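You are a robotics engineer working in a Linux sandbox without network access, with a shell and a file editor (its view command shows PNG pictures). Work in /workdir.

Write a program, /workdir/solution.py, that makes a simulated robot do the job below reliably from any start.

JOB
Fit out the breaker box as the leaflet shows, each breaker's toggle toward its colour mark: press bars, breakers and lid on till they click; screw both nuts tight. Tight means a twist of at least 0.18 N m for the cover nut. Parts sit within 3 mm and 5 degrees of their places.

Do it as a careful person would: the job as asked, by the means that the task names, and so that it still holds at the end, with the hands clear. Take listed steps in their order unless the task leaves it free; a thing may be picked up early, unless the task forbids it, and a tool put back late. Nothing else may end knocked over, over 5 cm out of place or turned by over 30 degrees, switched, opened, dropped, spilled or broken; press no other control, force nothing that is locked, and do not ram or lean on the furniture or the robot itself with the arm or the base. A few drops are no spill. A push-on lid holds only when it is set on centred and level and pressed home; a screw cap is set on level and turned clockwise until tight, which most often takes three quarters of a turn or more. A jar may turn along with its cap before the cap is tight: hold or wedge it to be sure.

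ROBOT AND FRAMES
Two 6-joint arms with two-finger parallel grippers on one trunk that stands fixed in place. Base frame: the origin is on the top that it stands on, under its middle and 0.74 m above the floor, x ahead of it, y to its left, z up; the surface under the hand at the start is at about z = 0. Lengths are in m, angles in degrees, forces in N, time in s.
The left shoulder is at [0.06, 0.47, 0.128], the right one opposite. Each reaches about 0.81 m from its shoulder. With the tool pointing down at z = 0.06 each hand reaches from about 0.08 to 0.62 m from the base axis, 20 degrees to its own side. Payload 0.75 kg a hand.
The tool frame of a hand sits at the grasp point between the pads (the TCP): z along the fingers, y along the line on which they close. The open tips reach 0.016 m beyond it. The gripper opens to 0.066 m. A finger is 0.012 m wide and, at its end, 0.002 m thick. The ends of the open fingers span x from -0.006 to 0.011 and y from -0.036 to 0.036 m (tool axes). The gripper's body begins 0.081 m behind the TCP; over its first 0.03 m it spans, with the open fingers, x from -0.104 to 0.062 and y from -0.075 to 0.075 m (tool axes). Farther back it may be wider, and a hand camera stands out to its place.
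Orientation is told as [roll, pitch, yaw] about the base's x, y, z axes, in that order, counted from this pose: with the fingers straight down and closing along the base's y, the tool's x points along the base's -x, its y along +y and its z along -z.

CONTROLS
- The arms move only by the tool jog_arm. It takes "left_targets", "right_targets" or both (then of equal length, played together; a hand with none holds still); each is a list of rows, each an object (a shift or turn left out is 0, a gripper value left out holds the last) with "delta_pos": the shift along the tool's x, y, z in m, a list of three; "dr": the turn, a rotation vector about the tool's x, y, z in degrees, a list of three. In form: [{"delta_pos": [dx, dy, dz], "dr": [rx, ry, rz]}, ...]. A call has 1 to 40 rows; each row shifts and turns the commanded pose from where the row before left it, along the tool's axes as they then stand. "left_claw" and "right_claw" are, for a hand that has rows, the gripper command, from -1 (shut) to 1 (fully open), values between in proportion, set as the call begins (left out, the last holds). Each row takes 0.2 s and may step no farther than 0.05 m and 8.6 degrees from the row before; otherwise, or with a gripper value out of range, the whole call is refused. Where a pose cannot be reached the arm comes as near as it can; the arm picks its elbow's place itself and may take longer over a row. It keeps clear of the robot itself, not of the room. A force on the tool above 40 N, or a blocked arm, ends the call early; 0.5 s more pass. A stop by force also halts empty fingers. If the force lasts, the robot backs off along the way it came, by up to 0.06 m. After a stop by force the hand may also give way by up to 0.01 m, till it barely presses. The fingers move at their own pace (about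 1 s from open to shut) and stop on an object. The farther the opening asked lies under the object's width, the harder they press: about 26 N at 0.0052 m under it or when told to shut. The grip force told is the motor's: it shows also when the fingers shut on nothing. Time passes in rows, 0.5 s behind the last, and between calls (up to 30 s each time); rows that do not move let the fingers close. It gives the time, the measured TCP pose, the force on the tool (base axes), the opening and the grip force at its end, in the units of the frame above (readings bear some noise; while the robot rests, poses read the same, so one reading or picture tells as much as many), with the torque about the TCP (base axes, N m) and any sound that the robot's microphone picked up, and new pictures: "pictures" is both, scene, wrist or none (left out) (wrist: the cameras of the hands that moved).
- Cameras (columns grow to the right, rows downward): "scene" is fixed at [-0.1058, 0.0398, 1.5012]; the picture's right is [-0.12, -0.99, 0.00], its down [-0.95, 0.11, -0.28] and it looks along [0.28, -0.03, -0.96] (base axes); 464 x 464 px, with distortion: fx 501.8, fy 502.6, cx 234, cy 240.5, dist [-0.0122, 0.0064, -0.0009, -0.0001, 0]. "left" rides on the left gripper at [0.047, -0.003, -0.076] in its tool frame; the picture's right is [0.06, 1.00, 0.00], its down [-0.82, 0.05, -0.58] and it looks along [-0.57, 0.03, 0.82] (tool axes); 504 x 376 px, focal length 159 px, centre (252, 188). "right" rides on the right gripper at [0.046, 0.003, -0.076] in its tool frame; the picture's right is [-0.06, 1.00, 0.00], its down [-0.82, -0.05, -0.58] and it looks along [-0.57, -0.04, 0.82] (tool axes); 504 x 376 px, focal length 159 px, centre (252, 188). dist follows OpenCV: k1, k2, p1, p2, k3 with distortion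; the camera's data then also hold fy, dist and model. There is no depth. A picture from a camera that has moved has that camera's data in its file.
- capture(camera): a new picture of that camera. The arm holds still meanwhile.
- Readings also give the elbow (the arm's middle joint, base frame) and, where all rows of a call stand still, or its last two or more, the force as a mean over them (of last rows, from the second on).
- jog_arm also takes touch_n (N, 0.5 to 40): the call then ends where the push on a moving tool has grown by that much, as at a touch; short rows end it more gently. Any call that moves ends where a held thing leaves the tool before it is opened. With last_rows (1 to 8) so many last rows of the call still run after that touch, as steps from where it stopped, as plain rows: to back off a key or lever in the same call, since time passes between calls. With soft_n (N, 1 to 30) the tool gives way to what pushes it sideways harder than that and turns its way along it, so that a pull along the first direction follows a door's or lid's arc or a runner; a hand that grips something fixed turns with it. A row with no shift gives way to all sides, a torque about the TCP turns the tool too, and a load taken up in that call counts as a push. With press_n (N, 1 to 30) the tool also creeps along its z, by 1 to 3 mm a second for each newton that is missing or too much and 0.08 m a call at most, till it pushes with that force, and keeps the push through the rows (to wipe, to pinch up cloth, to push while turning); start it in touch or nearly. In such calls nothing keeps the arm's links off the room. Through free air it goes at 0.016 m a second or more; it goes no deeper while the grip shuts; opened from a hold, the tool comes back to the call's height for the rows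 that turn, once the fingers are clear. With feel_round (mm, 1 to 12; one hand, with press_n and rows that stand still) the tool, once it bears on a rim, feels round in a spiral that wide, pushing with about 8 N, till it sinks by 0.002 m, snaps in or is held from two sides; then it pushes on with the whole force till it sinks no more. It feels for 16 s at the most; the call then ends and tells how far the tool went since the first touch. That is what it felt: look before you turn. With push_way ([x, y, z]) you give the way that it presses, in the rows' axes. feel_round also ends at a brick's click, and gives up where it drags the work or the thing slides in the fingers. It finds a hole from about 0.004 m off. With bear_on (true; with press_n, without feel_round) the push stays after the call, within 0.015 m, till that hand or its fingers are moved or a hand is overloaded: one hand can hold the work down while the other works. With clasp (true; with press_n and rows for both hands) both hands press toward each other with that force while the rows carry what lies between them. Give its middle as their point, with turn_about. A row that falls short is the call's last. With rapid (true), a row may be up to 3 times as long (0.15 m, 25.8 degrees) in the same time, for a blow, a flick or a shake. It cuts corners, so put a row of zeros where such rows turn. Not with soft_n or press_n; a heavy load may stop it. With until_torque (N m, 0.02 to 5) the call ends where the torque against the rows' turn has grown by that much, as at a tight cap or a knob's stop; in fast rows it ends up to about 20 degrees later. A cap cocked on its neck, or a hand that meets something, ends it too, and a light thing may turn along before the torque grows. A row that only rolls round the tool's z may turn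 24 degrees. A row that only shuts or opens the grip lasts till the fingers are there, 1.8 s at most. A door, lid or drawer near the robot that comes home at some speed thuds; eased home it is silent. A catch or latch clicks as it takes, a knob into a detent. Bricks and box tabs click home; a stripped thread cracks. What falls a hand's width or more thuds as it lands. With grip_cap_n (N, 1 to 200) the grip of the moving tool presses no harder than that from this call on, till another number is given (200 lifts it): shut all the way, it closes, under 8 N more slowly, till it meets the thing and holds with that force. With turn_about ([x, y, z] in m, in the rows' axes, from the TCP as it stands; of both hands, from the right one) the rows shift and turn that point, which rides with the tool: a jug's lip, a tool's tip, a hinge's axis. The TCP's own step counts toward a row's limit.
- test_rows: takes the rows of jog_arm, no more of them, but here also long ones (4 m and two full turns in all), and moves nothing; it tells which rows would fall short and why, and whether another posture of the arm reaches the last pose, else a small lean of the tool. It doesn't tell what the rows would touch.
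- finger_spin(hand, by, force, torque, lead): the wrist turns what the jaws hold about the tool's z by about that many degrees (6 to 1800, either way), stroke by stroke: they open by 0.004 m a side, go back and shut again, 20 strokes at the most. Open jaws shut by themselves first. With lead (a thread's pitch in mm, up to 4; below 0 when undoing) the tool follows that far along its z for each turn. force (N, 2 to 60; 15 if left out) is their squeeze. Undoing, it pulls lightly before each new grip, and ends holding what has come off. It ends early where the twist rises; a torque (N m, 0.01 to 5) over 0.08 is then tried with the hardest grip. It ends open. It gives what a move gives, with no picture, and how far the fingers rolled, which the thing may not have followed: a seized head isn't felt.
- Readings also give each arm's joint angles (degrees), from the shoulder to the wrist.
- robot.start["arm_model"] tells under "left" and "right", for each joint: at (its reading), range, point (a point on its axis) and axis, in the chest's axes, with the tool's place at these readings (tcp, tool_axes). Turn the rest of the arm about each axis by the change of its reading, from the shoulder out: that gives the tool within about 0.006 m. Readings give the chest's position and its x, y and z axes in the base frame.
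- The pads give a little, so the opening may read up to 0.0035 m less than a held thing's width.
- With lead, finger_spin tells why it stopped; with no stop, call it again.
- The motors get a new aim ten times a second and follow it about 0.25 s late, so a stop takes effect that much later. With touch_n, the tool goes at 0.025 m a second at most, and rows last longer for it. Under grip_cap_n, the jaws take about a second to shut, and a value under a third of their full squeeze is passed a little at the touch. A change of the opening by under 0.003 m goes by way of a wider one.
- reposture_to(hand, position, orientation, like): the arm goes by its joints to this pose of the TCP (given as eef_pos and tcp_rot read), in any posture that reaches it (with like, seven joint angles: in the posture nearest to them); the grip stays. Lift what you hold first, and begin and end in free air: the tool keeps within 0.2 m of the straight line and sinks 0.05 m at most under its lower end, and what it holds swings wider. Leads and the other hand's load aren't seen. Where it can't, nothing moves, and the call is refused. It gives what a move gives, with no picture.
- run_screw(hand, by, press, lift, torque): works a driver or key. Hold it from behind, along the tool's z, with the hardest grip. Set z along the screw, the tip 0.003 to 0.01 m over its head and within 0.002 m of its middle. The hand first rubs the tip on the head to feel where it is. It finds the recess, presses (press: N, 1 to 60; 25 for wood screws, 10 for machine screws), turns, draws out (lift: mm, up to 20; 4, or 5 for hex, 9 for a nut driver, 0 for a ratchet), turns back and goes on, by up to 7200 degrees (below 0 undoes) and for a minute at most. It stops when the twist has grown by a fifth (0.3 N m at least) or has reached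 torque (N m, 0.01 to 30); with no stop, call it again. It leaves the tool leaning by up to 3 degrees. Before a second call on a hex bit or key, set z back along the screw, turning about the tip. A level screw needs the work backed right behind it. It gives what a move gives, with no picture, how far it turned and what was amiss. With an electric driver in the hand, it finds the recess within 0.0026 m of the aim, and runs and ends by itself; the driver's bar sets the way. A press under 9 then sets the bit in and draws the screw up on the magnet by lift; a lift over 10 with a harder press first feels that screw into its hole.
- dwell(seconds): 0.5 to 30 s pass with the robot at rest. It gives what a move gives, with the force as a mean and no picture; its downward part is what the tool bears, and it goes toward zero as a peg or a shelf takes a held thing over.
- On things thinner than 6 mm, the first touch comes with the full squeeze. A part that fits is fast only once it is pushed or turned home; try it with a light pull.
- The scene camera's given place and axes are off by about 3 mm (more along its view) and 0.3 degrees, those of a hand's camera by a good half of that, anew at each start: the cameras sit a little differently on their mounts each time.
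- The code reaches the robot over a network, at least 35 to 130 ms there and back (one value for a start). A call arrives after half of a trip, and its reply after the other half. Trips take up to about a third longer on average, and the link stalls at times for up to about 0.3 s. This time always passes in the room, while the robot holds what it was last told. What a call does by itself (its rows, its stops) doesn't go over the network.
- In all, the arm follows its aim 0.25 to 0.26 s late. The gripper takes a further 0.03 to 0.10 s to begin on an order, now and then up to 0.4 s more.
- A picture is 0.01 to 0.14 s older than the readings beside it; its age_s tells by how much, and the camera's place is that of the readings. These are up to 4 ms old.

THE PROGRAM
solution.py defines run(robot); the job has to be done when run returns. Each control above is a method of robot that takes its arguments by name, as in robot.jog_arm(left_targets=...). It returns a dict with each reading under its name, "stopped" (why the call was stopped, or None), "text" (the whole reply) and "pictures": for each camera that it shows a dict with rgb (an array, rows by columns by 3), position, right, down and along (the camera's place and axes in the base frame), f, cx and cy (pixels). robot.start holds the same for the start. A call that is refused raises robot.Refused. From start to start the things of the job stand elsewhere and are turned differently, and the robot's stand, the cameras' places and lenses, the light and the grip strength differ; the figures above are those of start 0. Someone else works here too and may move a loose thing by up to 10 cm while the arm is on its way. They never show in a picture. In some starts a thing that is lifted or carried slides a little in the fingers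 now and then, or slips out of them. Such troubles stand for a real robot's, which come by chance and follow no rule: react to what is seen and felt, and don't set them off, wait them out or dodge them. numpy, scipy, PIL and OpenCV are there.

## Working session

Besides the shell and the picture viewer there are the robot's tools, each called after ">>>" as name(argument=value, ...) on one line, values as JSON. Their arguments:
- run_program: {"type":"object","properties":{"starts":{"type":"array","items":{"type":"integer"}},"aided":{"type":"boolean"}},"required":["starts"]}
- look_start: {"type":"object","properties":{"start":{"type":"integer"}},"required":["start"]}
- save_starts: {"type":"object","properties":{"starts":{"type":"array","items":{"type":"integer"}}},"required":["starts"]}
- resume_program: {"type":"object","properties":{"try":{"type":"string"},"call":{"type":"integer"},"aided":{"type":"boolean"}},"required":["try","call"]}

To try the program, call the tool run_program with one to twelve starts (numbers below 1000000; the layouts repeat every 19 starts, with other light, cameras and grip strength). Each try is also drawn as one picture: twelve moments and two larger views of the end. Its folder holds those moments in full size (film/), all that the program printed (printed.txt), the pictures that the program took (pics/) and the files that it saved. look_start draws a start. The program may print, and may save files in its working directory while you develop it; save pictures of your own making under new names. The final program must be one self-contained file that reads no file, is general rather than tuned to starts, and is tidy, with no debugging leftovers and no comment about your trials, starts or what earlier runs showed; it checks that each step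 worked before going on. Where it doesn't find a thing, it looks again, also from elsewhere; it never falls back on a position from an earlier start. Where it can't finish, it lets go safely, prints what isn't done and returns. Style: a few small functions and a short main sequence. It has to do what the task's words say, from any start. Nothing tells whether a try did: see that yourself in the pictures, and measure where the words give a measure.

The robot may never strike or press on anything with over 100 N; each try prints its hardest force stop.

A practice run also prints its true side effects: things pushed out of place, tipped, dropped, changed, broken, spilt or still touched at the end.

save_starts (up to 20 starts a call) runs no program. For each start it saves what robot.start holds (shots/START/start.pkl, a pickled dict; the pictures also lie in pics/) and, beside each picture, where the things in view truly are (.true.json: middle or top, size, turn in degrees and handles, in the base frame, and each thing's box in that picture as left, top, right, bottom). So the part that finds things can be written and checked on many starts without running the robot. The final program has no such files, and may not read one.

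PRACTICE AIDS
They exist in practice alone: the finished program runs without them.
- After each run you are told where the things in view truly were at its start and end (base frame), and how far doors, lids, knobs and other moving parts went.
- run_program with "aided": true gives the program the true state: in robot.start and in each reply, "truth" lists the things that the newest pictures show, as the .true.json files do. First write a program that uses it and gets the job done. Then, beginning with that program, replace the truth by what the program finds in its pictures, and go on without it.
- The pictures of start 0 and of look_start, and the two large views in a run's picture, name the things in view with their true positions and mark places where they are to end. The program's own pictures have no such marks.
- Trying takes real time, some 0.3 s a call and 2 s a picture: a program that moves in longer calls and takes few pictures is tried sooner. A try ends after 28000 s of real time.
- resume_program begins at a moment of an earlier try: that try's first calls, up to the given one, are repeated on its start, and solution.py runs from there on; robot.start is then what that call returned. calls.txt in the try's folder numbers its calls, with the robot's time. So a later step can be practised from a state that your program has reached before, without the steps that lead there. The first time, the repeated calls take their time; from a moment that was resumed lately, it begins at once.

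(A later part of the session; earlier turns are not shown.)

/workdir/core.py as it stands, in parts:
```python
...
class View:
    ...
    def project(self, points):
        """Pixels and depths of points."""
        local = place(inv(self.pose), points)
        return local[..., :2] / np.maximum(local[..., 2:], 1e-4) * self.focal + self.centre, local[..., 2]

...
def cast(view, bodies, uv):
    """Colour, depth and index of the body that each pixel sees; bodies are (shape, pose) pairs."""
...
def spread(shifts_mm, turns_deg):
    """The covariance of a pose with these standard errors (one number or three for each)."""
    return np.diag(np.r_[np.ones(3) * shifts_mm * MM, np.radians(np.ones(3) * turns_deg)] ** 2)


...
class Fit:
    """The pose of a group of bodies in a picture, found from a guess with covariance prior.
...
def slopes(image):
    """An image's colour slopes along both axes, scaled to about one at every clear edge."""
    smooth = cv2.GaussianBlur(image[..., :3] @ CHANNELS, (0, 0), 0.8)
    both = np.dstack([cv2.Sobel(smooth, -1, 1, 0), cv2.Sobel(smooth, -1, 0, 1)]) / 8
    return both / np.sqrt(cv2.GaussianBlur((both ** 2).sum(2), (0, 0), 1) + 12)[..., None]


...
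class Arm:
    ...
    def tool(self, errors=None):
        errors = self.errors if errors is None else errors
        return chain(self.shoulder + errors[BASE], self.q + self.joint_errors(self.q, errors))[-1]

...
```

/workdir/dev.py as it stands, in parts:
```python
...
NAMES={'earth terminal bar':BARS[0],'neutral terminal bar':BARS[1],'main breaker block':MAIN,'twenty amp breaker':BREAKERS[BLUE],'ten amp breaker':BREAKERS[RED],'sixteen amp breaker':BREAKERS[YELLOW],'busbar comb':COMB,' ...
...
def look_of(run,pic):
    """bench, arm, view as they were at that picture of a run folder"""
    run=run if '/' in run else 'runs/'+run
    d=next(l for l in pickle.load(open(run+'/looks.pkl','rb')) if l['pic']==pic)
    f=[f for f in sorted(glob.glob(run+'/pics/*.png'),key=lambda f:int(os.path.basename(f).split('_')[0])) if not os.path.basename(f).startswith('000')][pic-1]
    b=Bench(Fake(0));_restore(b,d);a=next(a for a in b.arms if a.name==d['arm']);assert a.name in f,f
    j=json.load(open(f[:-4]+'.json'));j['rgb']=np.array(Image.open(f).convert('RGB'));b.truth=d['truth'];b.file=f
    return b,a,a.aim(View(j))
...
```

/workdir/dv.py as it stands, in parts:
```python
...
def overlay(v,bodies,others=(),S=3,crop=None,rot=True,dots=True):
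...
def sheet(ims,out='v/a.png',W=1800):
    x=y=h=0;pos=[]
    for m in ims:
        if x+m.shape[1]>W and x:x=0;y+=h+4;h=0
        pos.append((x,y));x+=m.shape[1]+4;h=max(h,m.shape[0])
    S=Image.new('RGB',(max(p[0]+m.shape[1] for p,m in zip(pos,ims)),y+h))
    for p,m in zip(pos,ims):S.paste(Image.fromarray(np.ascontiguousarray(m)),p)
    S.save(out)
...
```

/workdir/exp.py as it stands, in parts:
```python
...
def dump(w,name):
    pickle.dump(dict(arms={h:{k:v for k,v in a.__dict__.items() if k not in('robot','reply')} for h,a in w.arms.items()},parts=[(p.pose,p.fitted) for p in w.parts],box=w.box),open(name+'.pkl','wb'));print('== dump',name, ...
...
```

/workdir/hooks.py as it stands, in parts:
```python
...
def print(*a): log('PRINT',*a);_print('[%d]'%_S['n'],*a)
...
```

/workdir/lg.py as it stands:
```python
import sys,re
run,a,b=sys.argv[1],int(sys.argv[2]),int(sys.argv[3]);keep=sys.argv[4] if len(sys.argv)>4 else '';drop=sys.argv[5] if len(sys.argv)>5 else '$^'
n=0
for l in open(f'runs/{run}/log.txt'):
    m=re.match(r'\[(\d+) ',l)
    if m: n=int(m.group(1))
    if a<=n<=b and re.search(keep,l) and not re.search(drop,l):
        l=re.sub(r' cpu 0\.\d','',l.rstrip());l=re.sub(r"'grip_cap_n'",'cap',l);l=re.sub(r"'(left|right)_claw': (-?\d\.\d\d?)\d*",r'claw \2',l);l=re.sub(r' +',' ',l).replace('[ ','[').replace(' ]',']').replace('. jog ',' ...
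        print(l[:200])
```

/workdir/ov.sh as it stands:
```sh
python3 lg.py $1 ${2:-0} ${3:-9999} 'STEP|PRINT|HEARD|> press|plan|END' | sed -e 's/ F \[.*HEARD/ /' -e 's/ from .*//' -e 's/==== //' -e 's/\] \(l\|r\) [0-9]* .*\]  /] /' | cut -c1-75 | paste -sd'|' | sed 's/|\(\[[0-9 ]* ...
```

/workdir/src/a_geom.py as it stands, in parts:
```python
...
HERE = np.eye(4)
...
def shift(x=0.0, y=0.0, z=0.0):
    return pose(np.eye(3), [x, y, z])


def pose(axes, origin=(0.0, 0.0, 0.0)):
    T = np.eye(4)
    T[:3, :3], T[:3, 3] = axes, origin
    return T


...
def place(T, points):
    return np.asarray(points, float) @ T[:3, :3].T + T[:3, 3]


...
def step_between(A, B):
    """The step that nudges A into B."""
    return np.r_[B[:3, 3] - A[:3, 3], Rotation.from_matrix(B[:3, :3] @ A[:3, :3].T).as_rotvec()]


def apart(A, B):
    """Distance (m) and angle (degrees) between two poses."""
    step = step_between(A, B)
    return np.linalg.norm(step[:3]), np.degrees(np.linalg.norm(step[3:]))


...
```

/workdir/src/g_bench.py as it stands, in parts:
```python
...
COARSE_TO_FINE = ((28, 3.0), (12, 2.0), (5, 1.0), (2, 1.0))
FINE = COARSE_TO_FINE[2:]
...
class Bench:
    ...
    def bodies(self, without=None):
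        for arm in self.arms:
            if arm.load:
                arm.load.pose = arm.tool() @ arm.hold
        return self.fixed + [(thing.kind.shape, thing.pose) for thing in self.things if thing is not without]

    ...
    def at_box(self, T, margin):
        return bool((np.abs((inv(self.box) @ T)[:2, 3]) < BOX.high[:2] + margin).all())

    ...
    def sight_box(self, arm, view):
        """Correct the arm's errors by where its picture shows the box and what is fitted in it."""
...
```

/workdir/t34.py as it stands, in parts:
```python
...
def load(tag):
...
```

```bash
cd /workdir; python3 lg.py 021_start20 490 545 'STEP|plan|refit|STOCK cover|PRINT|sight|ident cover|look pic' | cut -c1-200; for s in 25 20 29 30; do echo == $s; sh ov.sh 021_start$s | grep 'pop\|PRINT' | sed 's/< plan[^|]*|//g' | cut -c1-700; done
```

```text
[491 747] look pic 100 right [352.3 -84.2 116.3] yaw 90.1 tilt 21.2
[491 747] sight True 0.47 n2316 [-0.1 0.4 0.5] [0.1 -0 0]
[493 750] look pic 101 right [359.2 -91.3 127.9] yaw 132.2 tilt 21.6
[493 750] sight True 0.53 n2341 [0.1 0 0.4] [0 -0 -0]
[493 750] ==== STEP 11 cover open 0 cpu 93
[493 750] < plan cover left cost 2.4 lean 25 w 52 final True from [299.3 325.9 9.7] yaw -63.2 tilt 0.3 to [311.1 -75.1 22.5] yaw 179.8 tilt 0.0
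[496 759] look pic 102 left [309.8 -74.4 146.6] yaw 89.1 tilt 23.9
[496 759] sight True 0.58 n2058 [0.3 0.3 0.2] [-0.1 -0.1 0]
[498 764] look pic 103 left [297.7 325.2 137.4] yaw -154.0 tilt 24.6
[498 764] refit cover 0.00 (0.87) [0 0 0] [0 0 0] | true-est [2.6 0.2 -1] yaw 117 tilt 0
[498 764] PRINT Mishap: the cover is not where it was.
[502 773] look pic 104 left [282 103.8 154.3] yaw 90.1 tilt 0.3
[504 776] look pic 105 left [449.3 214.6 156] yaw 90.0 tilt 0.2
[506 778] look pic 106 left [281.3 215.4 149.9] yaw 90.1 tilt 0.1
[508 780] look pic 107 left [280.1 321.1 150.7] yaw 89.6 tilt 0.4
[510 783] look pic 108 left [450.7 327.5 149] yaw 90.3 tilt 0.3
[512 785] look pic 109 left [448.1 437.3 148.1] yaw 90.1 tilt 0.3
[514 788] look pic 110 left [278.6 435.8 149.3] yaw 90.2 tilt 0.5
[514 788] ident cover 0.81 [299.8 326.5 8.3] yaw -63.3 tilt 0.0
 STOCK cover [299.8 326.5 9.1] yaw -63.3 tilt 0.0 | true-est [2.1 -0.5 -0.4] yaw 117 tilt 0
[514 788] < plan cover left cost 2.4 lean 25 w 52 final True from [299.8 326.5 9.1] yaw -63.3 tilt 0.0 to [311.1 -75.1 22.5] yaw 179.8 tilt 0.0
[516 794] look pic 111 left [309.8 -72.1 147.4] yaw 89.6 tilt 24.1
[516 794] sight True 0.58 n2054 [0.2 -0 -0.3] [0 -0 -0]
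[518 799] look pic 112 left [297.5 325.9 137.2] yaw -153.2 tilt 25.0
[518 799] refit cover 0.00 (0.88) [0 0 0] [0 0 0] | true-est [2.1 -0.5 -0.4] yaw 117 tilt 0
[518 799] PRINT Mishap: the cover is not where it was.
[522 808] look pic 113 left [319.5 133.6 154.1] yaw 89.7 tilt 0.1
[524 810] look pic 114 left [430.9 132.6 152.2] yaw 89.8 tilt 0.3
[526 812] look pic 115 left [430.1 242.7 151.3] yaw 89.8 tilt 0.3
[528 814] look pic 116 left [319.4 246.8 148.4] yaw 90.2 tilt 0.2
[530 816] look pic 117 left [320.6 355.8 148.9] yaw 90.0 tilt 0.1
[532 818] look pic 118 left [430.3 355.2 149.3] yaw 89.9 tilt 0.2
[534 821] look pic 119 left [430 463.2 148.5] yaw 89.9 tilt 0.4
[536 823] look pic 120 left [319.4 465.2 148.7] yaw 90.0 tilt 0.1
[536 823] ident cover 0.83 [298.3 326.7 7.6] yaw -63.3 tilt 0.3
 STOCK cover [298.3 326.7 9.5] yaw -63.3 tilt 0.3 | true-est [3.6 -0.5 -0.8] yaw 117 tilt 0
[536 823] < plan cover left cost 2.4 lean 25 w 52 final True from [298.3 326.7 9.5] yaw -63.3 tilt 0.3 to [311.1 -75.1 22.5] yaw 179.8 tilt 0.0
[538 829] look pic 121 left [309.5 -73.5 148.9] yaw 89.9 tilt 24.4
[538 829] sight True 0.59 n2029 [-0.1 0.1 0.1] [0 -0 -0]
[540 834] look pic 122 left [297.6 325 137.6] yaw -153.3 tilt 24.4
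[540 834] refit cover 0.00 (0.88) [0 0 0] [0 0 0] | true-est [3.6 -0.5 -0.8] yaw 117 tilt 0
[540 834] PRINT Mishap: the cover is not where it was.
[544 843] look pic 123 left [242.3 158.8 156.2] yaw 90.3 tilt 1.0
== 25
[91 177] STEP 1 neutral bar open 0 cpu 65|[91 177] [132 226] snap|[133 228] pop|[134 229] > press neutral bar y-50 push 0|[140 239] snap
[213 346] STEP 5 yellow breaker open 0 cpu 73|[213 346] [235 374] snap|[237 377] pop|[237 377] > press yellow breaker y0 push 0|[245 395] snap
[247 397] STEP 6 yellow breaker open 0 cpu 76|[247 397] [268 430] pop|[269 431] snap|[271 434] > press yellow breaker y0 push 0|[280 453] snap
[331 533] STEP 9 yellow breaker open 0 cpu 82|[331 533] [351 556] pop|[353 560] snap|[355 563] > press red breaker y-55 push 0|[361 573] snap
[577 940] STEP 14 lid open 0 cpu 97|[577 940] [580 952] PRINT Mishap: the lid is not where it was.|[598 978] [620 1011] snap|[623 1019] END cpu 103
== 20
[175 312] STEP 3 blue breaker open 0 cpu 71|[175 312] [290 452] pop|[294 457] snap|[296 461] > press main block y64 push 0|[303 476] snap
[425 649] STEP 9 yellow breaker open 0 cpu 87|[425 649] [443 672] pop|[451 684] snap|[453 688] > press red breaker y-55 push 0|[460 704] snap
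[493 750] STEP 11 cover open 0 cpu 93|[493 750] [498 764] PRINT Mishap: the cover is not where it was.|[514 788] [518 799] PRINT Mishap: the cover is not where it was.|[536 823] [540 834] PRINT Mishap: the cover is not where it was.|[558 861] [562 873] PRINT Mishap: the cover is not where it was.|[578 896] [582 908] PRINT Mishap: the cover is not where it was.|[600 932] [604 943] PRINT Mishap: the cover is not where it was.|[604 943] PRINT Stopped: the cover could not be fitted Not done: cover, nut|[607 949] END cpu 103
== 29
[88 185] STEP 0 earth bar open 0 cpu 76|[88 185] [109 215] snap|[111 217] PRINT Mishap: stopped in row 4 (right hand): the held thing left 
[237 395] STEP 6 yellow breaker open 0 cpu 88|[237 395] [256 419] pop, pop|[261 425] snap|[263 428] > press yellow breaker y0 push 0|[268 436] snap|[270 439] > press red breaker y18 push 0|[277 455] snap
[320 517] STEP 9 yellow breaker open 0 cpu 94|[320 517] [340 538] pop|[341 540] pop, pop|[343 544] snap|[345 547] > press red breaker y-55 push 0|[351 556] snap|[353 558] > press blue breaker y-36 push 0|[360 567] snap|[362 570] > press yellow breaker y-18 push 0|[368 583] snap
== 30
[198 321] STEP 4 red breaker open 0 cpu 73|[198 321] [222 350] pop|[231 360] snap|[233 363] > press blue breaker y36 push 0|[239 376] snap
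[334 509] STEP 9 yellow breaker open 0 cpu 83|[334 509] [351 528] pop, pop|[352 529] pop|[361 541] snap|[363 545] > press red breaker y-55 push 0|[370 560] snap|[372 564] > press blue breaker y-36 push 0|[378 570] snap|[380 573] > press yellow breaker y-18 push 0|[386 582] snap
[388 584] STEP 10 comb open 0 cpu 86|[388 584] [412 619] pop|[417 626] > press yellow breaker y0 push 0|[426 643] pop|[427 644] > press yellow breaker y0 push 0|[433 652] snap|[435 655] > press yellow breaker y-18 push 0|[444 666] > press red breaker y18 push 0|[451 680] snap
```

```bash
cd /workdir; python3 lg.py 021_start25 577 600 'refit|STOCK lid|plan' | cut -c1-170; echo; python3 lg.py 021_start29 106 135 '' 'look pic|ident|STOCK [^e]|: 1\.0\}|claw 1.0' | cut -c1-170; echo; python3 lg.py 021_start20 175 296 'sink|sight|check_hold|refit|settle|plan' | cut -c1-150
```

```text
[577 940] < plan lid left cost 0.3 lean 0 w 12 final True from [384.6 447.6 9.9] yaw -16.8 tilt 1.4 to [264.7 74.1 87.9] yaw 180.0 tilt 0.0
[580 952] refit lid 0.00 (0.02) [0 0 0] [0 0 0] | true-est [-59.3 -160.7 -0.2] yaw 90 tilt 0
 STOCK lid [322.8 286.3 10] yaw 89.9 tilt 0.8 | true-est [2.1 0.8 -0.3] yaw 90 tilt 0 cpu 3.7
[598 978] < plan lid left cost 0.3 lean 0 w 12 final True from [322.8 286.3 10] yaw -90.1 tilt 0.8 to [264.7 74.1 87.9] yaw 180.0 tilt 0.0
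[600 987] refit lid 0.39 (0.39) [1.8 0.1 0] [-0.6 -0.4 0.1] | true-est [0.4 0.6 -0.4] yaw 90 tilt 0

[106 211] sight True 0.57 n688 [0 -0 -0.3] [-0 0 -0]
[106 211] < check_hold m0.05 slid 0.0 far 0.31 | true-est [2.9 0.3 -0.6] yaw -180 tilt 1
[107 212] r 2 [188.7 86.6 45.2] F [0 2 2] Tz -0.02 gap 10.9
[108 213] r 1 [189.5 87.4 43.3] F [-3 -11 -0] Tz 0.01 gap 10.9
[108 213] < settle True [0.4 -0.2 -4] [-0.1 -0.1 0]
[109 215] r 5 [189.1 87.6 39.9] F [-2 -2 9] Tz 0.01 gap 10.9 HEARD snap
[109 215] < sink h 0.0 off [-0 0.1 1.1] [0.3 -0 0]
[109 215] > let_go
[110 216] r 3 {claw -0.48} [189 86.6 36.4] F [-0 1 7] Tz 0.0 gap 17.6
[111 217] r 5 [189.1 85.2 43.4] F [-1 -2 2] Tz 0.02 gap 16.8 STOPPED stopped in row 4 (right hand): the held thing left the tool; the commanded pose is now the measured o
[111 217] !! let_go stopped in row 4 (right hand): the held thing left the tool; the commanded pose is now the measured one
[111 217] !! insert stopped in row 4 (right hand): the held thing left the tool; the commanded pose is now the measured one
[111 217] PRINT Mishap: stopped in row 4 (right hand): the held thing left the tool; the commanded pose is now the measured one.
[111 217] > get_clear
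[112 219] r 3 {claw -0.30} [189.2 85.7 43.5] F [-0 2 2] Tz 0.04 gap 22.7
[113 221] r 6 [189.9 84.8 106.7] F [-0 -3 -4] Tz -0.03 gap 22.7
[113 221] > take_stock [0.19 0.08 0.04]
[118 229] r 18 [292.3 -438.7 166.1] F [6 2 1] Tz 0.02 gap 65.4
[124 238] < search []
[124 238] < search []
[124 238] < take_stock missing []
[124 238] ==== STEP 1 neutral bar open 0 cpu 78
[124 238] < plan neutral bar left cost 1.9 lean 5 w 12 final True from [401 76 9.5] yaw 178.8 tilt 4.7 to [194.7 -25.4 13] yaw -179.7 tilt 0.0
[124 238] > pick_up
[125 242] l 11 {claw -0.27} [398.7 58.2 88.4] F [0 -1 3] Tz 0.01 gap 23.8
[126 242] refit neutral bar 0.42 (0.42) [1.5 -5 1.2] [-4.6 -0.8 1.2] | true-est [2.5 -1.1 -1.5] yaw 0 tilt 0
[126 242] refit comb 0.48 (0.48) [1.2 -2.1 0.5] [-0.5 -1.5 -0] | true-est [1.9 -0.2 2.3] yaw 0 tilt 0
[127 243] l 1 [399.4 57.7 86.3] F [8 -10 -0] Tz -0.01 gap 23.8
[128 244] l 3 [401.6 59.1 60.9] F [1 -2 3] Tz 0.0 gap 23.8
[128 244] < settle True [-0.3 0.9 -0.2] [-0.1 0 0]
[129 244] refit neutral bar 0.42 (0.42) [0.3 -0 -1.2] [-0 -0.1 0.3] | true-est [2.3 -1 -0.3] yaw 0 tilt 0
[130 246] l 5 [402 59.5 39.4] F [2 -2 3] Tz -0.02 gap 23.8
[131 247] l 1 [402.6 59.1 35.5] F [-6 7 0] Tz -0.04 gap 23.8
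[132 248] l 3 {claw -1.0} [404.2 57.9 35.5] F [-4 6 1] Tz -0.02 gap 10.9
[133 250] l 8 [403 57.9 82.3] F [0 -1 -5] Tz -0.03 gap 10.9
[134 250] < check_hold m-0.05 slid 0.8 far 0.31 | true-est [2.1 -0.5 -0.2] yaw 0 tilt 0
[134 250] < pick_up True
[134 250] > insert
[135 254] l 15 [190.8 -39.1 75.5] F [1 -1 3] Tz 0.0 gap 10.9
[135 254] > take_aim

[175 312] < plan blue breaker right cost 1.3 lean 10 w 45 final True from [290.3 -470.4 9.3] yaw -0.2 tilt 0.6 to [311.2 -38.7 16.4] yaw -0.2 tilt 0.0
[177 319] refit blue breaker 0.62 (0.62) [1.3 -2 -2.6] [0.2 -0.2 0.1] | true-est [8.4 2.1 2.7] yaw 0 tilt 0
[177 319] refit red breaker 0.54 (0.54) [-0.6 -2.1 -3.1] [-0.8 -0.2 0.2] | true-est [8.3 2 3.2] yaw 0 tilt 0
[180 322] < settle True [-0.5 0.2 -0.1] [-0.2 0.2 0.4]
[181 322] refit blue breaker 0.60 (0.60) [0.1 0.5 0.1] [0.1 0 0] | true-est [8.3 1.8 2.5] yaw 0 tilt 0
[186 329] < check_hold m-0.05 slid 0.3 far 0.57 | true-est [7.9 2.3 2.2] yaw 0 tilt 1
[188 334] sight True 0.58 n1027 [-0.1 1.1 0.1] [0.1 -0 0.1]
[188 334] < check_hold m0.05 slid 0.0 far 0.43 | true-est [3 -0.1 -0.2] yaw 0 tilt 1
[191 337] < settle False [0.2 0.2 -1.8] [-0.1 0.2 0.4]
[193 340] sight True 0.56 n1188 [0.5 -0.1 0.3] [0 -0 -0]
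[193 340] < check_hold m0.05 slid 1.9 far 0.43 | true-est [3.9 -4.8 0.1] yaw 0 tilt 0
[194 341] < settle True [-0.6 -0.3 0.6] [0.4 -0.2 -0.3]
[198 347] < sink h 2.4 off [-0.2 0.4 0.4] [-0.1 -0 0]
[201 349] sight True 0.54 n1199 [-0.3 0.4 0.2] [0 -0 0]
[201 349] < check_hold m0.05 slid 0.0 far 0.39 | true-est [3.6 -4 0.8] yaw 0 tilt 8
[203 351] < settle True [-0.8 -0.7 0.4] [-0.3 0.1 -0.1]
[206 356] < sink h 2.4 off [-0 0.8 0.5] [0.3 0 -0]
[210 360] < settle True [0.2 -0.1 0.7] [-0.1 -0.1 0]
[212 363] < sink h 5.3 off [0.6 1.8 5.3] [0.6 -0.2 -0.4]
[215 366] < settle True [0.7 -0.1 0.2] [-0.2 -0.1 0]
[219 372] < sink h 2.4 off [0 1.3 0.4] [0.2 -0 -0]
[222 374] sight True 0.54 n1204 [0.4 0.1 -0] [-0 -0 0]
[222 374] < check_hold m0.05 slid 1.0 far 0.40 | true-est [3.4 -2.5 1] yaw 0 tilt 8
[223 375] < settle True [-0.4 -0.8 -0.2] [-0.1 0 0.3]
[226 380] < sink h 2.4 off [-0 0.5 -0.5] [0.1 0 0.2]
[230 384] < settle True [-0.1 0.1 0.9] [0 -0.1 -0.1]
[233 388] < sink h 2.4 off [-0.3 -0.2 -0.4] [-0.2 0.1 0.2]
[237 392] < settle True [0.5 -0.5 -0.8] [-0.1 -0.1 0.2]
[240 396] < sink h 2.4 off [-1 0.8 -0.9] [0.1 0 -0.1]
[243 399] sight True 0.55 n1217 [-0.1 0 0.3] [0 -0 0]
[243 399] < check_hold m0.05 slid 1.0 far 0.44 | true-est [3.2 -0.9 1.6] yaw 0 tilt 6
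[245 401] < settle True [-0.3 -0.2 -1.2] [-0.1 0.3 0.2]
[248 405] < sink h 2.4 off [0 0.7 -1.1] [0.1 -0 0.1]
[253 410] < settle True [-0.5 -0.8 -0.7] [0.1 0.1 -0.1]
[256 414] < sink h 2.4 off [-1.4 0.4 -1.1] [-0 0.3 0.1]
[261 419] < settle True [-0.2 0.7 0.9] [0.2 0.1 0]
[264 424] < sink h 2.4 off [0.9 -0.5 -0.7] [-0.2 -0.1 -0.1]
[267 426] sight True 0.53 n1205 [0.3 -0.3 0.1] [0 -0 0]
[267 426] < check_hold m0.05 slid 0.0 far 0.50 | true-est [3 -0.6 1.4] yaw 0 tilt 2
[270 429] < settle True [0.3 -0.8 -1.6] [-0.2 0.1 -0.3]
[272 432] < sink h 3.9 off [1.1 1.6 3.9] [0.6 -0.2 0]
[275 435] < settle True [0.3 -0.3 -1.6] [-0.3 -0.2 0]
[278 439] < sink h 2.4 off [1.1 -1.2 -1] [-0.2 -0 0.1]
[283 444] < settle True [-0.1 -0.3 -0.1] [0.4 -0.1 0.2]
[286 449] < sink h 2.4 off [-0.5 0.1 -1.1] [0.2 -0.1 -0.1]
[289 451] sight True 0.54 n1220 [0.1 -0.6 0.2] [0 -0 -0]
[289 451] < check_hold m0.05 slid 0.0 far 0.41 | true-est [2.8 0.5 1.2] yaw 0 tilt 3
[292 454] < settle True [0.1 0.6 0.8] [-0.1 -0.2 -0.1]
[294 457] < sink h 0.0 off [-0.3 1.4 -1.1] [0.1 0.1 0.3]
```

```bash
cd /workdir; grep "ident lid" runs/021_start25/log.txt | head; grep "^\[\(186\|188\|193\|201\|222\) .*look pic" runs/021_start20/log.txt; cat > t57.py <<'EOF'
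from dev import *
ims=[]
for pic in map(int,sys.argv[2:]):
    b,a,v=look_of(sys.argv[1],pic);b.sight_box(a,v);others=b.bodies(a.load);sh=a.load.kind.shape;axes=np.kron(np.eye(2),a.tool()[:3,:3])
    t=min((t for t in b.truth if NAMES.get(t['name']) is a.load.kind),key=lambda t:np.linalg.norm(t['centre']-a.load.pose[:3,3]))
    print(pic,t['tilt'],t['foot_top_z'])
    def show(n,f): print('  ',n,'%.3f'%f.score,f.count,'true-est',((t['centre']-place(f.pose,[0,0,sh.high[2]/2]))*1e3).round(1),'rot',np.degrees(step_between(a.load.pose,f.pose)[3:]).round(1),'sd',(np.sqrt(np.diag(f.cov))*[1e3,1e3,1e3,57,57,57]).round(1))
    for d in (.05,2.5,8):
        f=Fit(v,[(sh,HERE)],a.load.pose,axes@spread((d,.6,d),(.6,1.5*d,.6))@axes.T,others,FINE if d<4 else COARSE_TO_FINE);show(d,f)
    ims.append(overlay(v,[(sh,f.pose)],others,4,'auto'))
    G=shift(*(t['centre']-place(a.load.pose,[0,0,sh.high[2]/2])-[.003,0,0]))@a.load.pose
    f=Fit(v,[(sh,HERE)],G,spread(.4,.5),others,FINE);show('T',f);ims.append(overlay(v,[(sh,f.pose)],others,4,'auto'))
sheet(ims,W=1500)
EOF
```

```text
[69 117]   ident lid 0.41 [324.9 286.9   8. ] yaw 90.0 tilt 0.4
[69 117]   ident lid 0.18 [350.2 288.1   8.1] yaw 89.8 tilt 1.6
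[69 117]   ident lid 0.17 [237.4 286.8   7.3] yaw 90.1 tilt 0.8
[69 117]   ident lid 0.48 [384.6 447.6   6.9] yaw 163.2 tilt 1.4
[598 978]   ident lid 0.39 [322.8 286.3   6.5] yaw 89.9 tilt 0.8
[598 978]   ident lid 0.17 [240.6 285.5   8.6] yaw 90.1 tilt 1.0
[598 978]   ident lid 0.17 [334.1 171.2   6.8] yaw 179.9 tilt 1.6
[186 329]  look pic 54 right [ 289.5 -481.   115.3] yaw 89.5 tilt 9.9
[188 334]   look pic 55 right [314.8 -52.6 160.5] yaw 89.6 tilt 9.5
[193 340]   look pic 56 right [310.6 -50.   95.1] yaw 90.1 tilt 10.6
[201 349]   look pic 57 right [311.7 -49.6  87.1] yaw 90.1 tilt 2.1
[222 374]   look pic 58 right [310.2 -50.5  86.8] yaw 89.9 tilt 2.4
```

```bash
cd /workdir; python3 t57.py 021_start20 55 56 57 58
```

```text
55 1 [0.098, 0.173]
   0.05 0.416 276 true-est [ 3.1 -0.1 -0.2] rot [-0.   0.1  0. ] sd [0.3 0.  0.  0.1 0.3 0.2]
   2.5 0.419 275 true-est [ 3.1 -0.1 -0.1] rot [-0.   0.   0.1] sd [0.3 0.3 0.4 0.4 0.3 0.2]
   8 0.431 269 true-est [ 3.1 -0.1 -0. ] rot [0.  0.1 0.1] sd [0.3 0.3 0.5 0.4 0.3 0.2]
   T 0.433 272 true-est [ 3.1 -0.1  0. ] rot [-0.  0.  0.] sd [0.2 0.2 0.3 0.2 0.3 0.2]
56 0 [0.034, 0.108]
   0.05 0.375 236 true-est [ 3.8 -1.   1. ] rot [-0.  -0.   0.1] sd [0.3 0.  0.  0.1 0.3 0.2]
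   2.5 0.374 230 true-est [ 3.7 -1.   1.4] rot [ 0.6 -0.1  0.1] sd [0.3 0.4 0.5 0.4 0.3 0.2]
   8 0.433 247 true-est [ 3.9 -4.8  0.1] rot [ 7.7  0.1 -0.2] sd [0.4 0.4 0.6 0.5 0.3 0.3]
   T 0.354 247 true-est [ 3.6 -1.   0.4] rot [-0.5 -0.3  0.1] sd [0.3 0.2 0.3 0.2 0.3 0.2]
57 8 [0.024, 0.1]
   0.05 0.314 189 true-est [ 3.7 -4.   0.8] rot [0. 0. 0.] sd [0.3 0.  0.  0.1 0.3 0.4]
   2.5 0.348 180 true-est [ 3.5 -0.6  2.1] rot [-5.3 -0.1  0.1] sd [0.3 0.5 0.6 0.5 0.3 0.3]
   8 0.394 195 true-est [ 3.4 -0.3  2.5] rot [-5.5 -0.1  0.2] sd [0.4 0.3 0.7 0.4 0.3 0.2]
   T 0.275 227 true-est [ 3.5 -1.6  0.5] rot [-1.1 -0.3  0.3] sd [0.3 0.3 0.3 0.4 0.3 0.2]
58 8 [0.023, 0.099]
   0.05 0.302 194 true-est [ 3.5 -3.8  0.2] rot [0.  0.  0.1] sd [0.3 0.  0.  0.1 0.3 0.4]
   2.5 0.344 239 true-est [ 3.3 -0.7  1.6] rot [-4.7 -0.1  0. ] sd [0.3 0.5 0.6 0.5 0.3 0.3]
   8 0.402 240 true-est [ 3.4 -2.5  1. ] rot [-1.7 -0.   0.2] sd [0.3 0.4 0.5 0.5 0.3 0.3]
   T 0.178 230 true-est [ 3.4 -1.   0.3] rot [-0.7 -0.2  0.3] sd [0.3 0.3 0.3 0.4 0.3 0.2]
```

View /workdir/v/a.png

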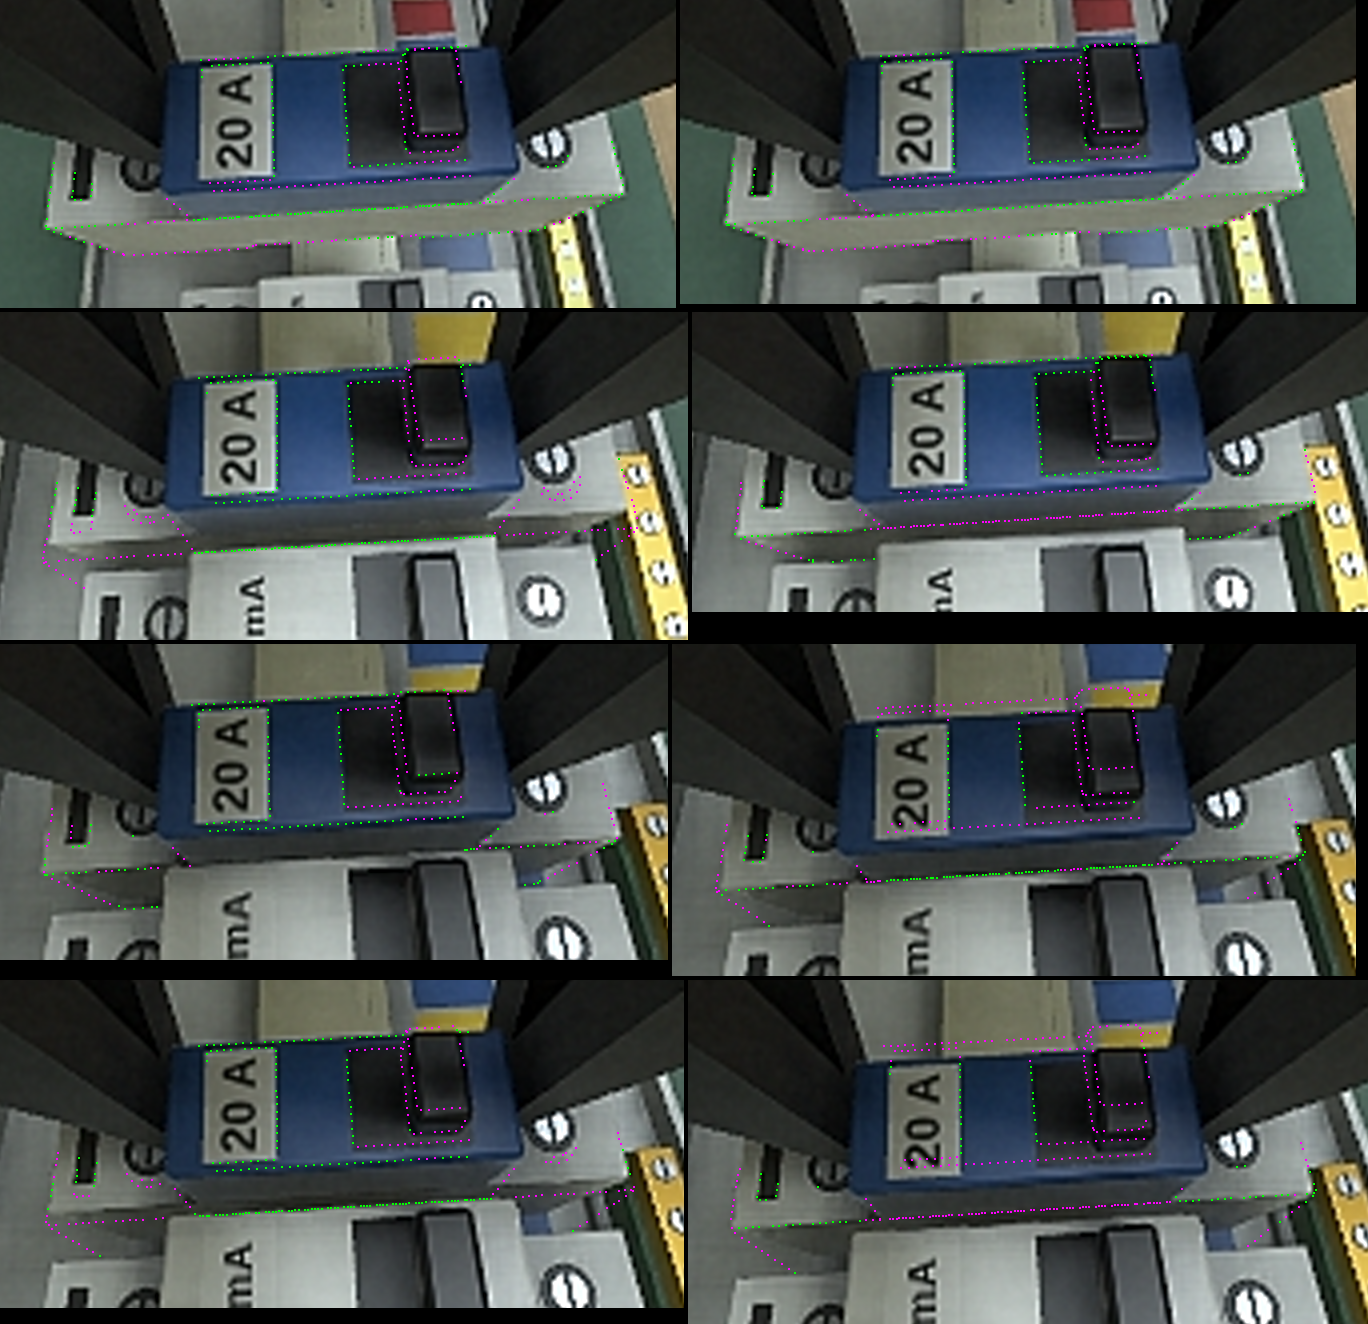

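```bash
cd /workdir; cat > t58.py <<'EOF'
# all in-hand pictures: same / near / far scores and their errors against the truth
from dev import *
out=[]
for run in sys.argv[2:]:
    L=pickle.load(open(f'runs/{run}/looks.pkl','rb'))
    for l in L:
        if not any(a['name']==l['arm'] and a['load'] is not None for a in l['arms']): continue
        b,a,v=look_of(run,l['pic']);near_box=b.at_box(a.tool(),0)
        if not near_box: continue
        b.sight_box(a,v);others=b.bodies(a.load);sh=a.load.kind.shape;axes=np.kron(np.eye(2),a.tool()[:3,:3])
        T=[t for t in b.truth if NAMES.get(t['name']) is a.load.kind];B=[t for t in b.truth if t['name']=='breaker box back']
        if not T: continue
        t=min(T,key=lambda t:np.linalg.norm(t['centre']-a.load.pose[:3,3]));off=np.r_[np.array(B[0]['centre'][:2])-b.box[:2,3],0] if B else np.zeros(3)
        R=[]
        for d in (.05,2.5,8):
            f=Fit(v,[(sh,HERE)],a.load.pose,axes@spread((d,.6,d),(.6,1.5*d,.6))@axes.T,others,FINE if d<4 else COARSE_TO_FINE)
            R.append((f.score,np.linalg.norm(t['centre']-off-place(f.pose,[0,0,sh.high[2]/2]))*1e3,apart(f.pose,a.load.pose)[1]))
        out.append((run,l['pic'],a.load.kind.name,a.load.pose[2,3],R,bool(B)))
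pickle.dump(out,open(sys.argv[1],'wb'))
EOF
export OMP_NUM_THREADS=1 OPENBLAS_NUM_THREADS=1; time (python3 t58.py /tmp/a.pkl 018_start19 019_start28 019_start31 020_start20 020_start28 021_start20 & python3 t58.py /tmp/b.pkl 019_start24 020_start36 021_start25 021_start29 021_start30; wait)
python3 - <<'EOF'
import pickle
O=pickle.load(open('/tmp/a.pkl','rb'))+pickle.load(open('/tmp/b.pkl','rb'));print(len(O))
for run,pic,k,z,R,B in O:
    if max(R[1][0],R[2][0])>R[0][0]+.04 or (R[0][1]>3 and B): print(run,pic,k.ljust(14),'z%.0f'%(z*1e3),' | '.join('%.2f e%.1f r%.0f'%r for r in R),'' if B else '?')
EOF
```

```text
330
018_start19 68 yellow breaker z29 0.40 e25.8 r0 | 0.40 e25.7 r0 | 0.41 e25.7 r0 
018_start19 69 yellow breaker z21 0.40 e21.9 r0 | 0.40 e22.0 r0 | 0.40 e22.0 r0 
018_start19 105 nut            z112 0.23 e2.0 r0 | 0.59 e3.3 r2 | 0.59 e4.4 r3 
018_start19 106 nut            z107 0.58 e3.8 r0 | 0.58 e4.2 r1 | 0.58 e4.3 r1 
019_start28 37 earth bar      z51 0.30 e2.9 r0 | 0.35 e0.9 r0 | 0.37 e0.6 r1 
019_start28 45 neutral bar    z51 0.28 e2.5 r0 | 0.33 e1.3 r2 | 0.33 e0.8 r5 
019_start28 46 neutral bar    z27 0.24 e3.2 r0 | 0.28 e2.0 r0 | 0.27 e1.6 r0 
019_start28 47 neutral bar    z19 0.27 e3.3 r0 | 0.26 e2.8 r2 | 0.26 e3.4 r1 
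019_start28 56 blue breaker   z99 0.08 e6.6 r0 | 0.48 e0.9 r1 | 0.52 e0.9 r1 
019_start28 72 yellow breaker z29 0.45 e25.3 r0 | 0.44 e25.4 r0 | 0.45 e25.4 r0 
019_start28 107 nut            z117 0.58 e0.7 r0 | 0.64 e1.1 r0 | 0.63 e1.3 r3 
019_start31 37 earth bar      z45 0.14 e5.0 r0 | 0.31 e2.3 r2 | 0.35 e0.9 r2 
019_start31 57 red breaker    z112 0.29 e5.5 r0 | 0.41 e1.4 r1 | 0.41 e1.2 r1 
019_start31 64 yellow breaker z105 0.43 e0.5 r0 | 0.44 e0.5 r0 | 0.47 e0.5 r0 
019_start31 109 nut            z113 0.60 e0.9 r0 | 0.65 e2.5 r1 | 0.64 e3.7 r2 
019_start31 110 nut            z100 0.57 e1.2 r0 | 0.65 e2.9 r1 | 0.67 e3.8 r2 
020_start20 37 earth bar      z47 0.13 e5.2 r0 | 0.30 e2.0 r0 | 0.34 e1.2 r2 
020_start20 42 neutral bar    z50 0.38 e0.7 r0 | 0.41 e0.9 r0 | 0.42 e0.9 r0 
020_start20 43 neutral bar    z25 0.34 e0.9 r0 | 0.38 e0.6 r0 | 0.38 e0.5 r0 
020_start20 52 blue breaker   z102 0.26 e12.3 r0 | 0.27 e10.2 r0 | 0.43 e0.7 r1 
020_start28 39 earth bar      z19 0.29 e1.0 r0 | 0.35 e0.8 r5 | 0.33 e0.5 r6 
020_start28 61 red breaker    z102 0.09 e6.7 r0 | 0.48 e0.6 r0 | 0.52 e0.5 r0 
020_start28 73 yellow breaker z30 0.52 e23.7 r0 | 0.52 e23.7 r0 | 0.52 e23.7 r0 
020_start28 83 red breaker    z29 0.48 e1.4 r0 | 0.51 e1.2 r0 | 0.52 e1.2 r0 
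020_start28 105 cover          z52 0.38 e2.3 r1 | 0.76 e0.4 r0 | 0.77 e0.5 r0 
020_start28 110 nut            z119 0.51 e0.9 r0 | 0.52 e2.2 r2 | 0.55 e4.4 r2 
020_start28 117 nut            z118 0.41 e0.8 r0 | 0.44 e1.8 r1 | 0.47 e3.4 r2 
020_start28 118 nut            z103 0.48 e3.0 r0 | 0.48 e3.5 r1 | 0.48 e3.8 r1 
021_start20 56 blue breaker   z33 0.37 e1.0 r0 | 0.37 e1.5 r1 | 0.43 e4.0 r8 
021_start20 57 blue breaker   z25 0.31 e3.2 r0 | 0.35 e2.1 r5 | 0.39 e2.6 r5 
021_start20 58 blue breaker   z24 0.30 e3.0 r0 | 0.34 e1.7 r5 | 0.40 e2.0 r2 
021_start20 59 blue breaker   z22 0.35 e2.5 r0 | 0.46 e1.6 r4 | 0.44 e1.6 r4 
021_start20 60 blue breaker   z25 0.45 e1.6 r0 | 0.49 e1.2 r1 | 0.50 e1.3 r1 
021_start20 61 blue breaker   z23 0.34 e1.2 r0 | 0.37 e1.2 r1 | 0.41 e3.7 r7 
021_start20 66 red breaker    z102 0.32 e1.8 r0 | 0.43 e1.1 r1 | 0.42 e1.1 r1 
021_start20 77 yellow breaker z30 0.40 e25.4 r0 | 0.40 e25.5 r0 | 0.40 e25.5 r0 
019_start24 42 earth bar      z25 0.23 e2.7 r0 | 0.34 e1.7 r0 | 0.34 e1.5 r0 
019_start24 57 earth bar      z15 0.29 e3.6 r0 | 0.30 e3.6 r0 | 0.28 e3.0 r1 
019_start24 69 main block     z94 0.47 e0.6 r0 | 0.54 e0.5 r0 | 0.54 e0.5 r0 
019_start24 90 yellow breaker z32 0.37 e24.1 r0 | 0.38 e24.1 r0 | 0.39 e24.1 r0 
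019_start24 113 comb           z71 0.45 e3.1 r0 | 0.46 e2.2 r1 | 0.47 e2.5 r1 
019_start24 129 nut            z117 0.61 e3.8 r0 | 0.64 e4.8 r0 | 0.63 e4.8 r0 
019_start24 130 nut            z103 0.61 e3.2 r0 | 0.62 e4.2 r0 | 0.63 e4.7 r0 
019_start24 136 nut            z114 0.66 e3.5 r0 | 0.65 e4.3 r0 | 0.64 e4.5 r0 
019_start24 137 nut            z104 0.63 e3.3 r0 | 0.62 e4.3 r0 | 0.62 e4.5 r0 
020_start36 50 earth bar      z48 0.32 e2.6 r0 | 0.36 e0.7 r0 | 0.37 e0.6 r0 
020_start36 78 blue breaker   z120 0.25 e5.9 r1 | 0.38 e1.4 r1 | 0.43 e1.7 r0 
020_start36 79 blue breaker   z27 0.37 e1.1 r0 | 0.38 e1.2 r0 | 0.45 e0.9 r3 
020_start36 95 yellow breaker z30 0.41 e24.2 r0 | 0.41 e24.2 r0 | 0.42 e24.2 r0 
020_start36 148 nut            z104 0.43 e1.2 r0 | 0.48 e1.2 r0 | 0.46 e1.7 r0 
021_start25 44 neutral bar    z21 0.33 e1.3 r0 | 0.34 e0.6 r0 | 0.37 e1.0 r1 
021_start25 49 main block     z100 0.43 e3.0 r1 | 0.77 e0.8 r2 | 0.76 e0.9 r2 
021_start25 76 blue breaker   z109 0.08 e6.4 r0 | 0.15 e2.8 r3 | 0.58 e0.7 r1 
021_start25 94 comb           z68 0.40 e3.1 r0 | 0.40 e3.2 r1 | 0.40 e4.4 r1 
021_start29 81 yellow breaker z28 0.40 e24.5 r0 | 0.40 e24.3 r0 | 0.40 e24.4 r0 
021_start30 73 yellow breaker z29 0.40 e22.2 r0 | 0.41 e22.2 r1 | 0.40 e22.2 r1 
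021_start30 120 nut            z120 0.56 e3.1 r0 | 0.59 e3.8 r1 | 0.58 e4.3 r1 
021_start30 121 nut            z103 0.54 e3.0 r0 | 0.57 e3.8 r1 | 0.59 e4.4 r1 
021_start30 129 lid            z99 0.43 e0.5 r0 | 0.50 e3.4 r1 | 0.53 e5.1 r0 
real	1m7.300s
user	2m7.508s
sys	0m4.804s
```

```bash
cd /workdir; cat > t59.py <<'EOF'
# likeness of the held thing's picture to the one before
from dev import *
O=pickle.load(open('/tmp/a.pkl','rb'))+pickle.load(open('/tmp/b.pkl','rb'))
def likeness(b,a,v,w):
    uv=np.dstack(np.meshgrid(*map(np.arange,v.size))).astype(float)
    box=v.project(place(a.load.pose,a.load.kind.points))[0];lo,hi=np.maximum(box.min(0),0).astype(int),np.minimum(box.max(0),v.size).astype(int)
    sl=np.s_[lo[1]:hi[1],lo[0]:hi[0]]
    own=(cast(v,[(a.load.kind.shape,a.load.pose)]+b.bodies(a.load),uv[sl])[2]==0)&(v.hidden[sl]==0)
    own=cv2.erode(own.astype(np.uint8),np.ones((3,3)))>0
    A,B=(slopes(x.rgb[sl])[own] for x in (v,w))
    return (A*B).sum()/np.sqrt((A*A).sum()*(B*B).sum())
res=[]
for run,pic,k,z,R,B in O[int(sys.argv[1])::2]:
    b,a,v=look_of(run,pic);b0,a0,w=look_of(run,pic-1)
    if not a0.load: continue
    b.sight_box(a,v);b.bodies()
    res.append((k.split()[-1],round(likeness(b,a,v,w),2),run[4:]+':%d'%pic,round(max(R[1][0],R[2][0])-R[0][0],2),round(R[0][1],1)))
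pickle.dump(res,open('/tmp/l%s.pkl'%sys.argv[1],'wb'))
EOF
export OMP_NUM_THREADS=1 OPENBLAS_NUM_THREADS=1; python3 t59.py 0 & python3 t59.py 1; wait
python3 - <<'EOF'
import pickle,collections
R=pickle.load(open('/tmp/l0.pkl','rb'))+pickle.load(open('/tmp/l1.pkl','rb'))
for k in sorted({r[0] for r in R}):
    L=sorted(r[1:] for r in R if r[0]==k)
    print(k,len(L),'|',' '.join('%.2f(%s g%.2f e%.1f)'%r for r in L if r[2]>.045 or r[0]<.6),'| rest',[float('%.2f'%r[0]) for r in L if not(r[2]>.045 or r[0]<.6)][:8])
EOF
```

```text
bar 63 | 0.01(start31:37 g0.21 e5.0) 0.15(start20:37 g0.21 e5.2) 0.35(start28:39 g0.05 e1.0) 0.35(start36:50 g0.04 e2.6) 0.38(start24:61 g0.03 e0.7) 0.49(start28:45 g0.05 e2.5) 0.51(start31:42 g-0.00 e1.0) 0.54(start28:47 g-0.01 e3.3) 0.59(start19:42 g0.01 e1.1) 0.59(start20:37 g0.03 e0.7) 0.66(start28:37 g0.07 e2.9) 0.77(start20:42 g0.05 e0.7) 0.80(start24:42 g0.10 e2.7) | rest [0.61, 0.64, 0.64, 0.64, 0.65, 0.65, 0.65, 0.66]
block 22 | 0.45(start36:73 g-0.00 e0.8) 0.46(start25:49 g0.34 e3.0) 0.49(start20:50 g0.01 e0.4) 0.50(start30:50 g0.01 e0.4) 0.55(start20:47 g-0.00 e1.0) 0.67(start24:69 g0.07 e0.6) | rest [0.61, 0.62, 0.64, 0.64, 0.65, 0.72, 0.76, 0.79]
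breaker 154 | 0.05(start28:61 g0.43 e6.7) 0.07(start25:76 g0.50 e6.4) 0.07(start28:56 g0.44 e6.6) 0.35(start36:78 g0.19 e5.9) 0.45(start20:66 g0.11 e1.8) 0.49(start31:57 g0.12 e5.5) 0.53(start30:67 g0.00 e0.6) 0.55(start31:52 g0.00 e0.8) 0.56(start30:61 g-0.00 e0.4) 0.57(start30:55 g0.01 e1.1) 0.57(start30:60 g0.01 e1.5) 0.57(start30:72 g0.00 e0.8) 0.58(start30:56 g-0.01 e0.6) 0.58(start30:73 g0.00 e22.2) 0.58(start31:53 g0.01 e0.5) 0.66(start20:52 g0.17 e12.3) 0.73(start20:56 g0.06 e1.0) 0.74(start20:61 g0.07 e1.2) 0.81(start20:57 g0.08 e3.2) 0.86(start31:64 g0.05 e0.5) 0.87(start20:58 g0.10 e3.0) 0.92(start20:59 g0.11 e2.5) 0.95(start20:60 g0.05 e1.6) 0.96(start36:79 g0.07 e1.1) | rest [0.62, 0.62, 0.62, 0.62, 0.62, 0.63, 0.64, 0.65]
comb 20 | 0.51(start24:112 g0.01 e2.8) | rest [0.64, 0.74, 0.76, 0.77, 0.78, 0.79, 0.79, 0.8]
cover 18 | 0.16(start28:105 g0.38 e2.3) | rest [0.73, 0.75, 0.79, 0.8, 0.8, 0.81, 0.82, 0.84]
lid 19 | 0.52(start36:154 g0.02 e1.3) 0.53(start19:119 g0.01 e1.0) 0.55(start30:127 g0.01 e1.0) 0.56(start24:151 g0.00 e2.6) 0.56(start28:134 g0.03 e1.6) 0.56(start29:133 g0.01 e1.0) 0.86(start30:129 g0.10 e0.5) | rest [0.6, 0.83, 0.83, 0.84, 0.86, 0.87, 0.87, 0.9]
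nut 34 | 0.39(start19:105 g0.36 e2.0) 0.71(start28:117 g0.06 e0.8) 0.75(start31:109 g0.05 e0.9) 0.83(start31:110 g0.10 e1.2) 0.87(start28:107 g0.06 e0.7) 0.97(start36:148 g0.05 e1.2) | rest [0.68, 0.71, 0.71, 0.72, 0.76, 0.78, 0.79, 0.8]
```

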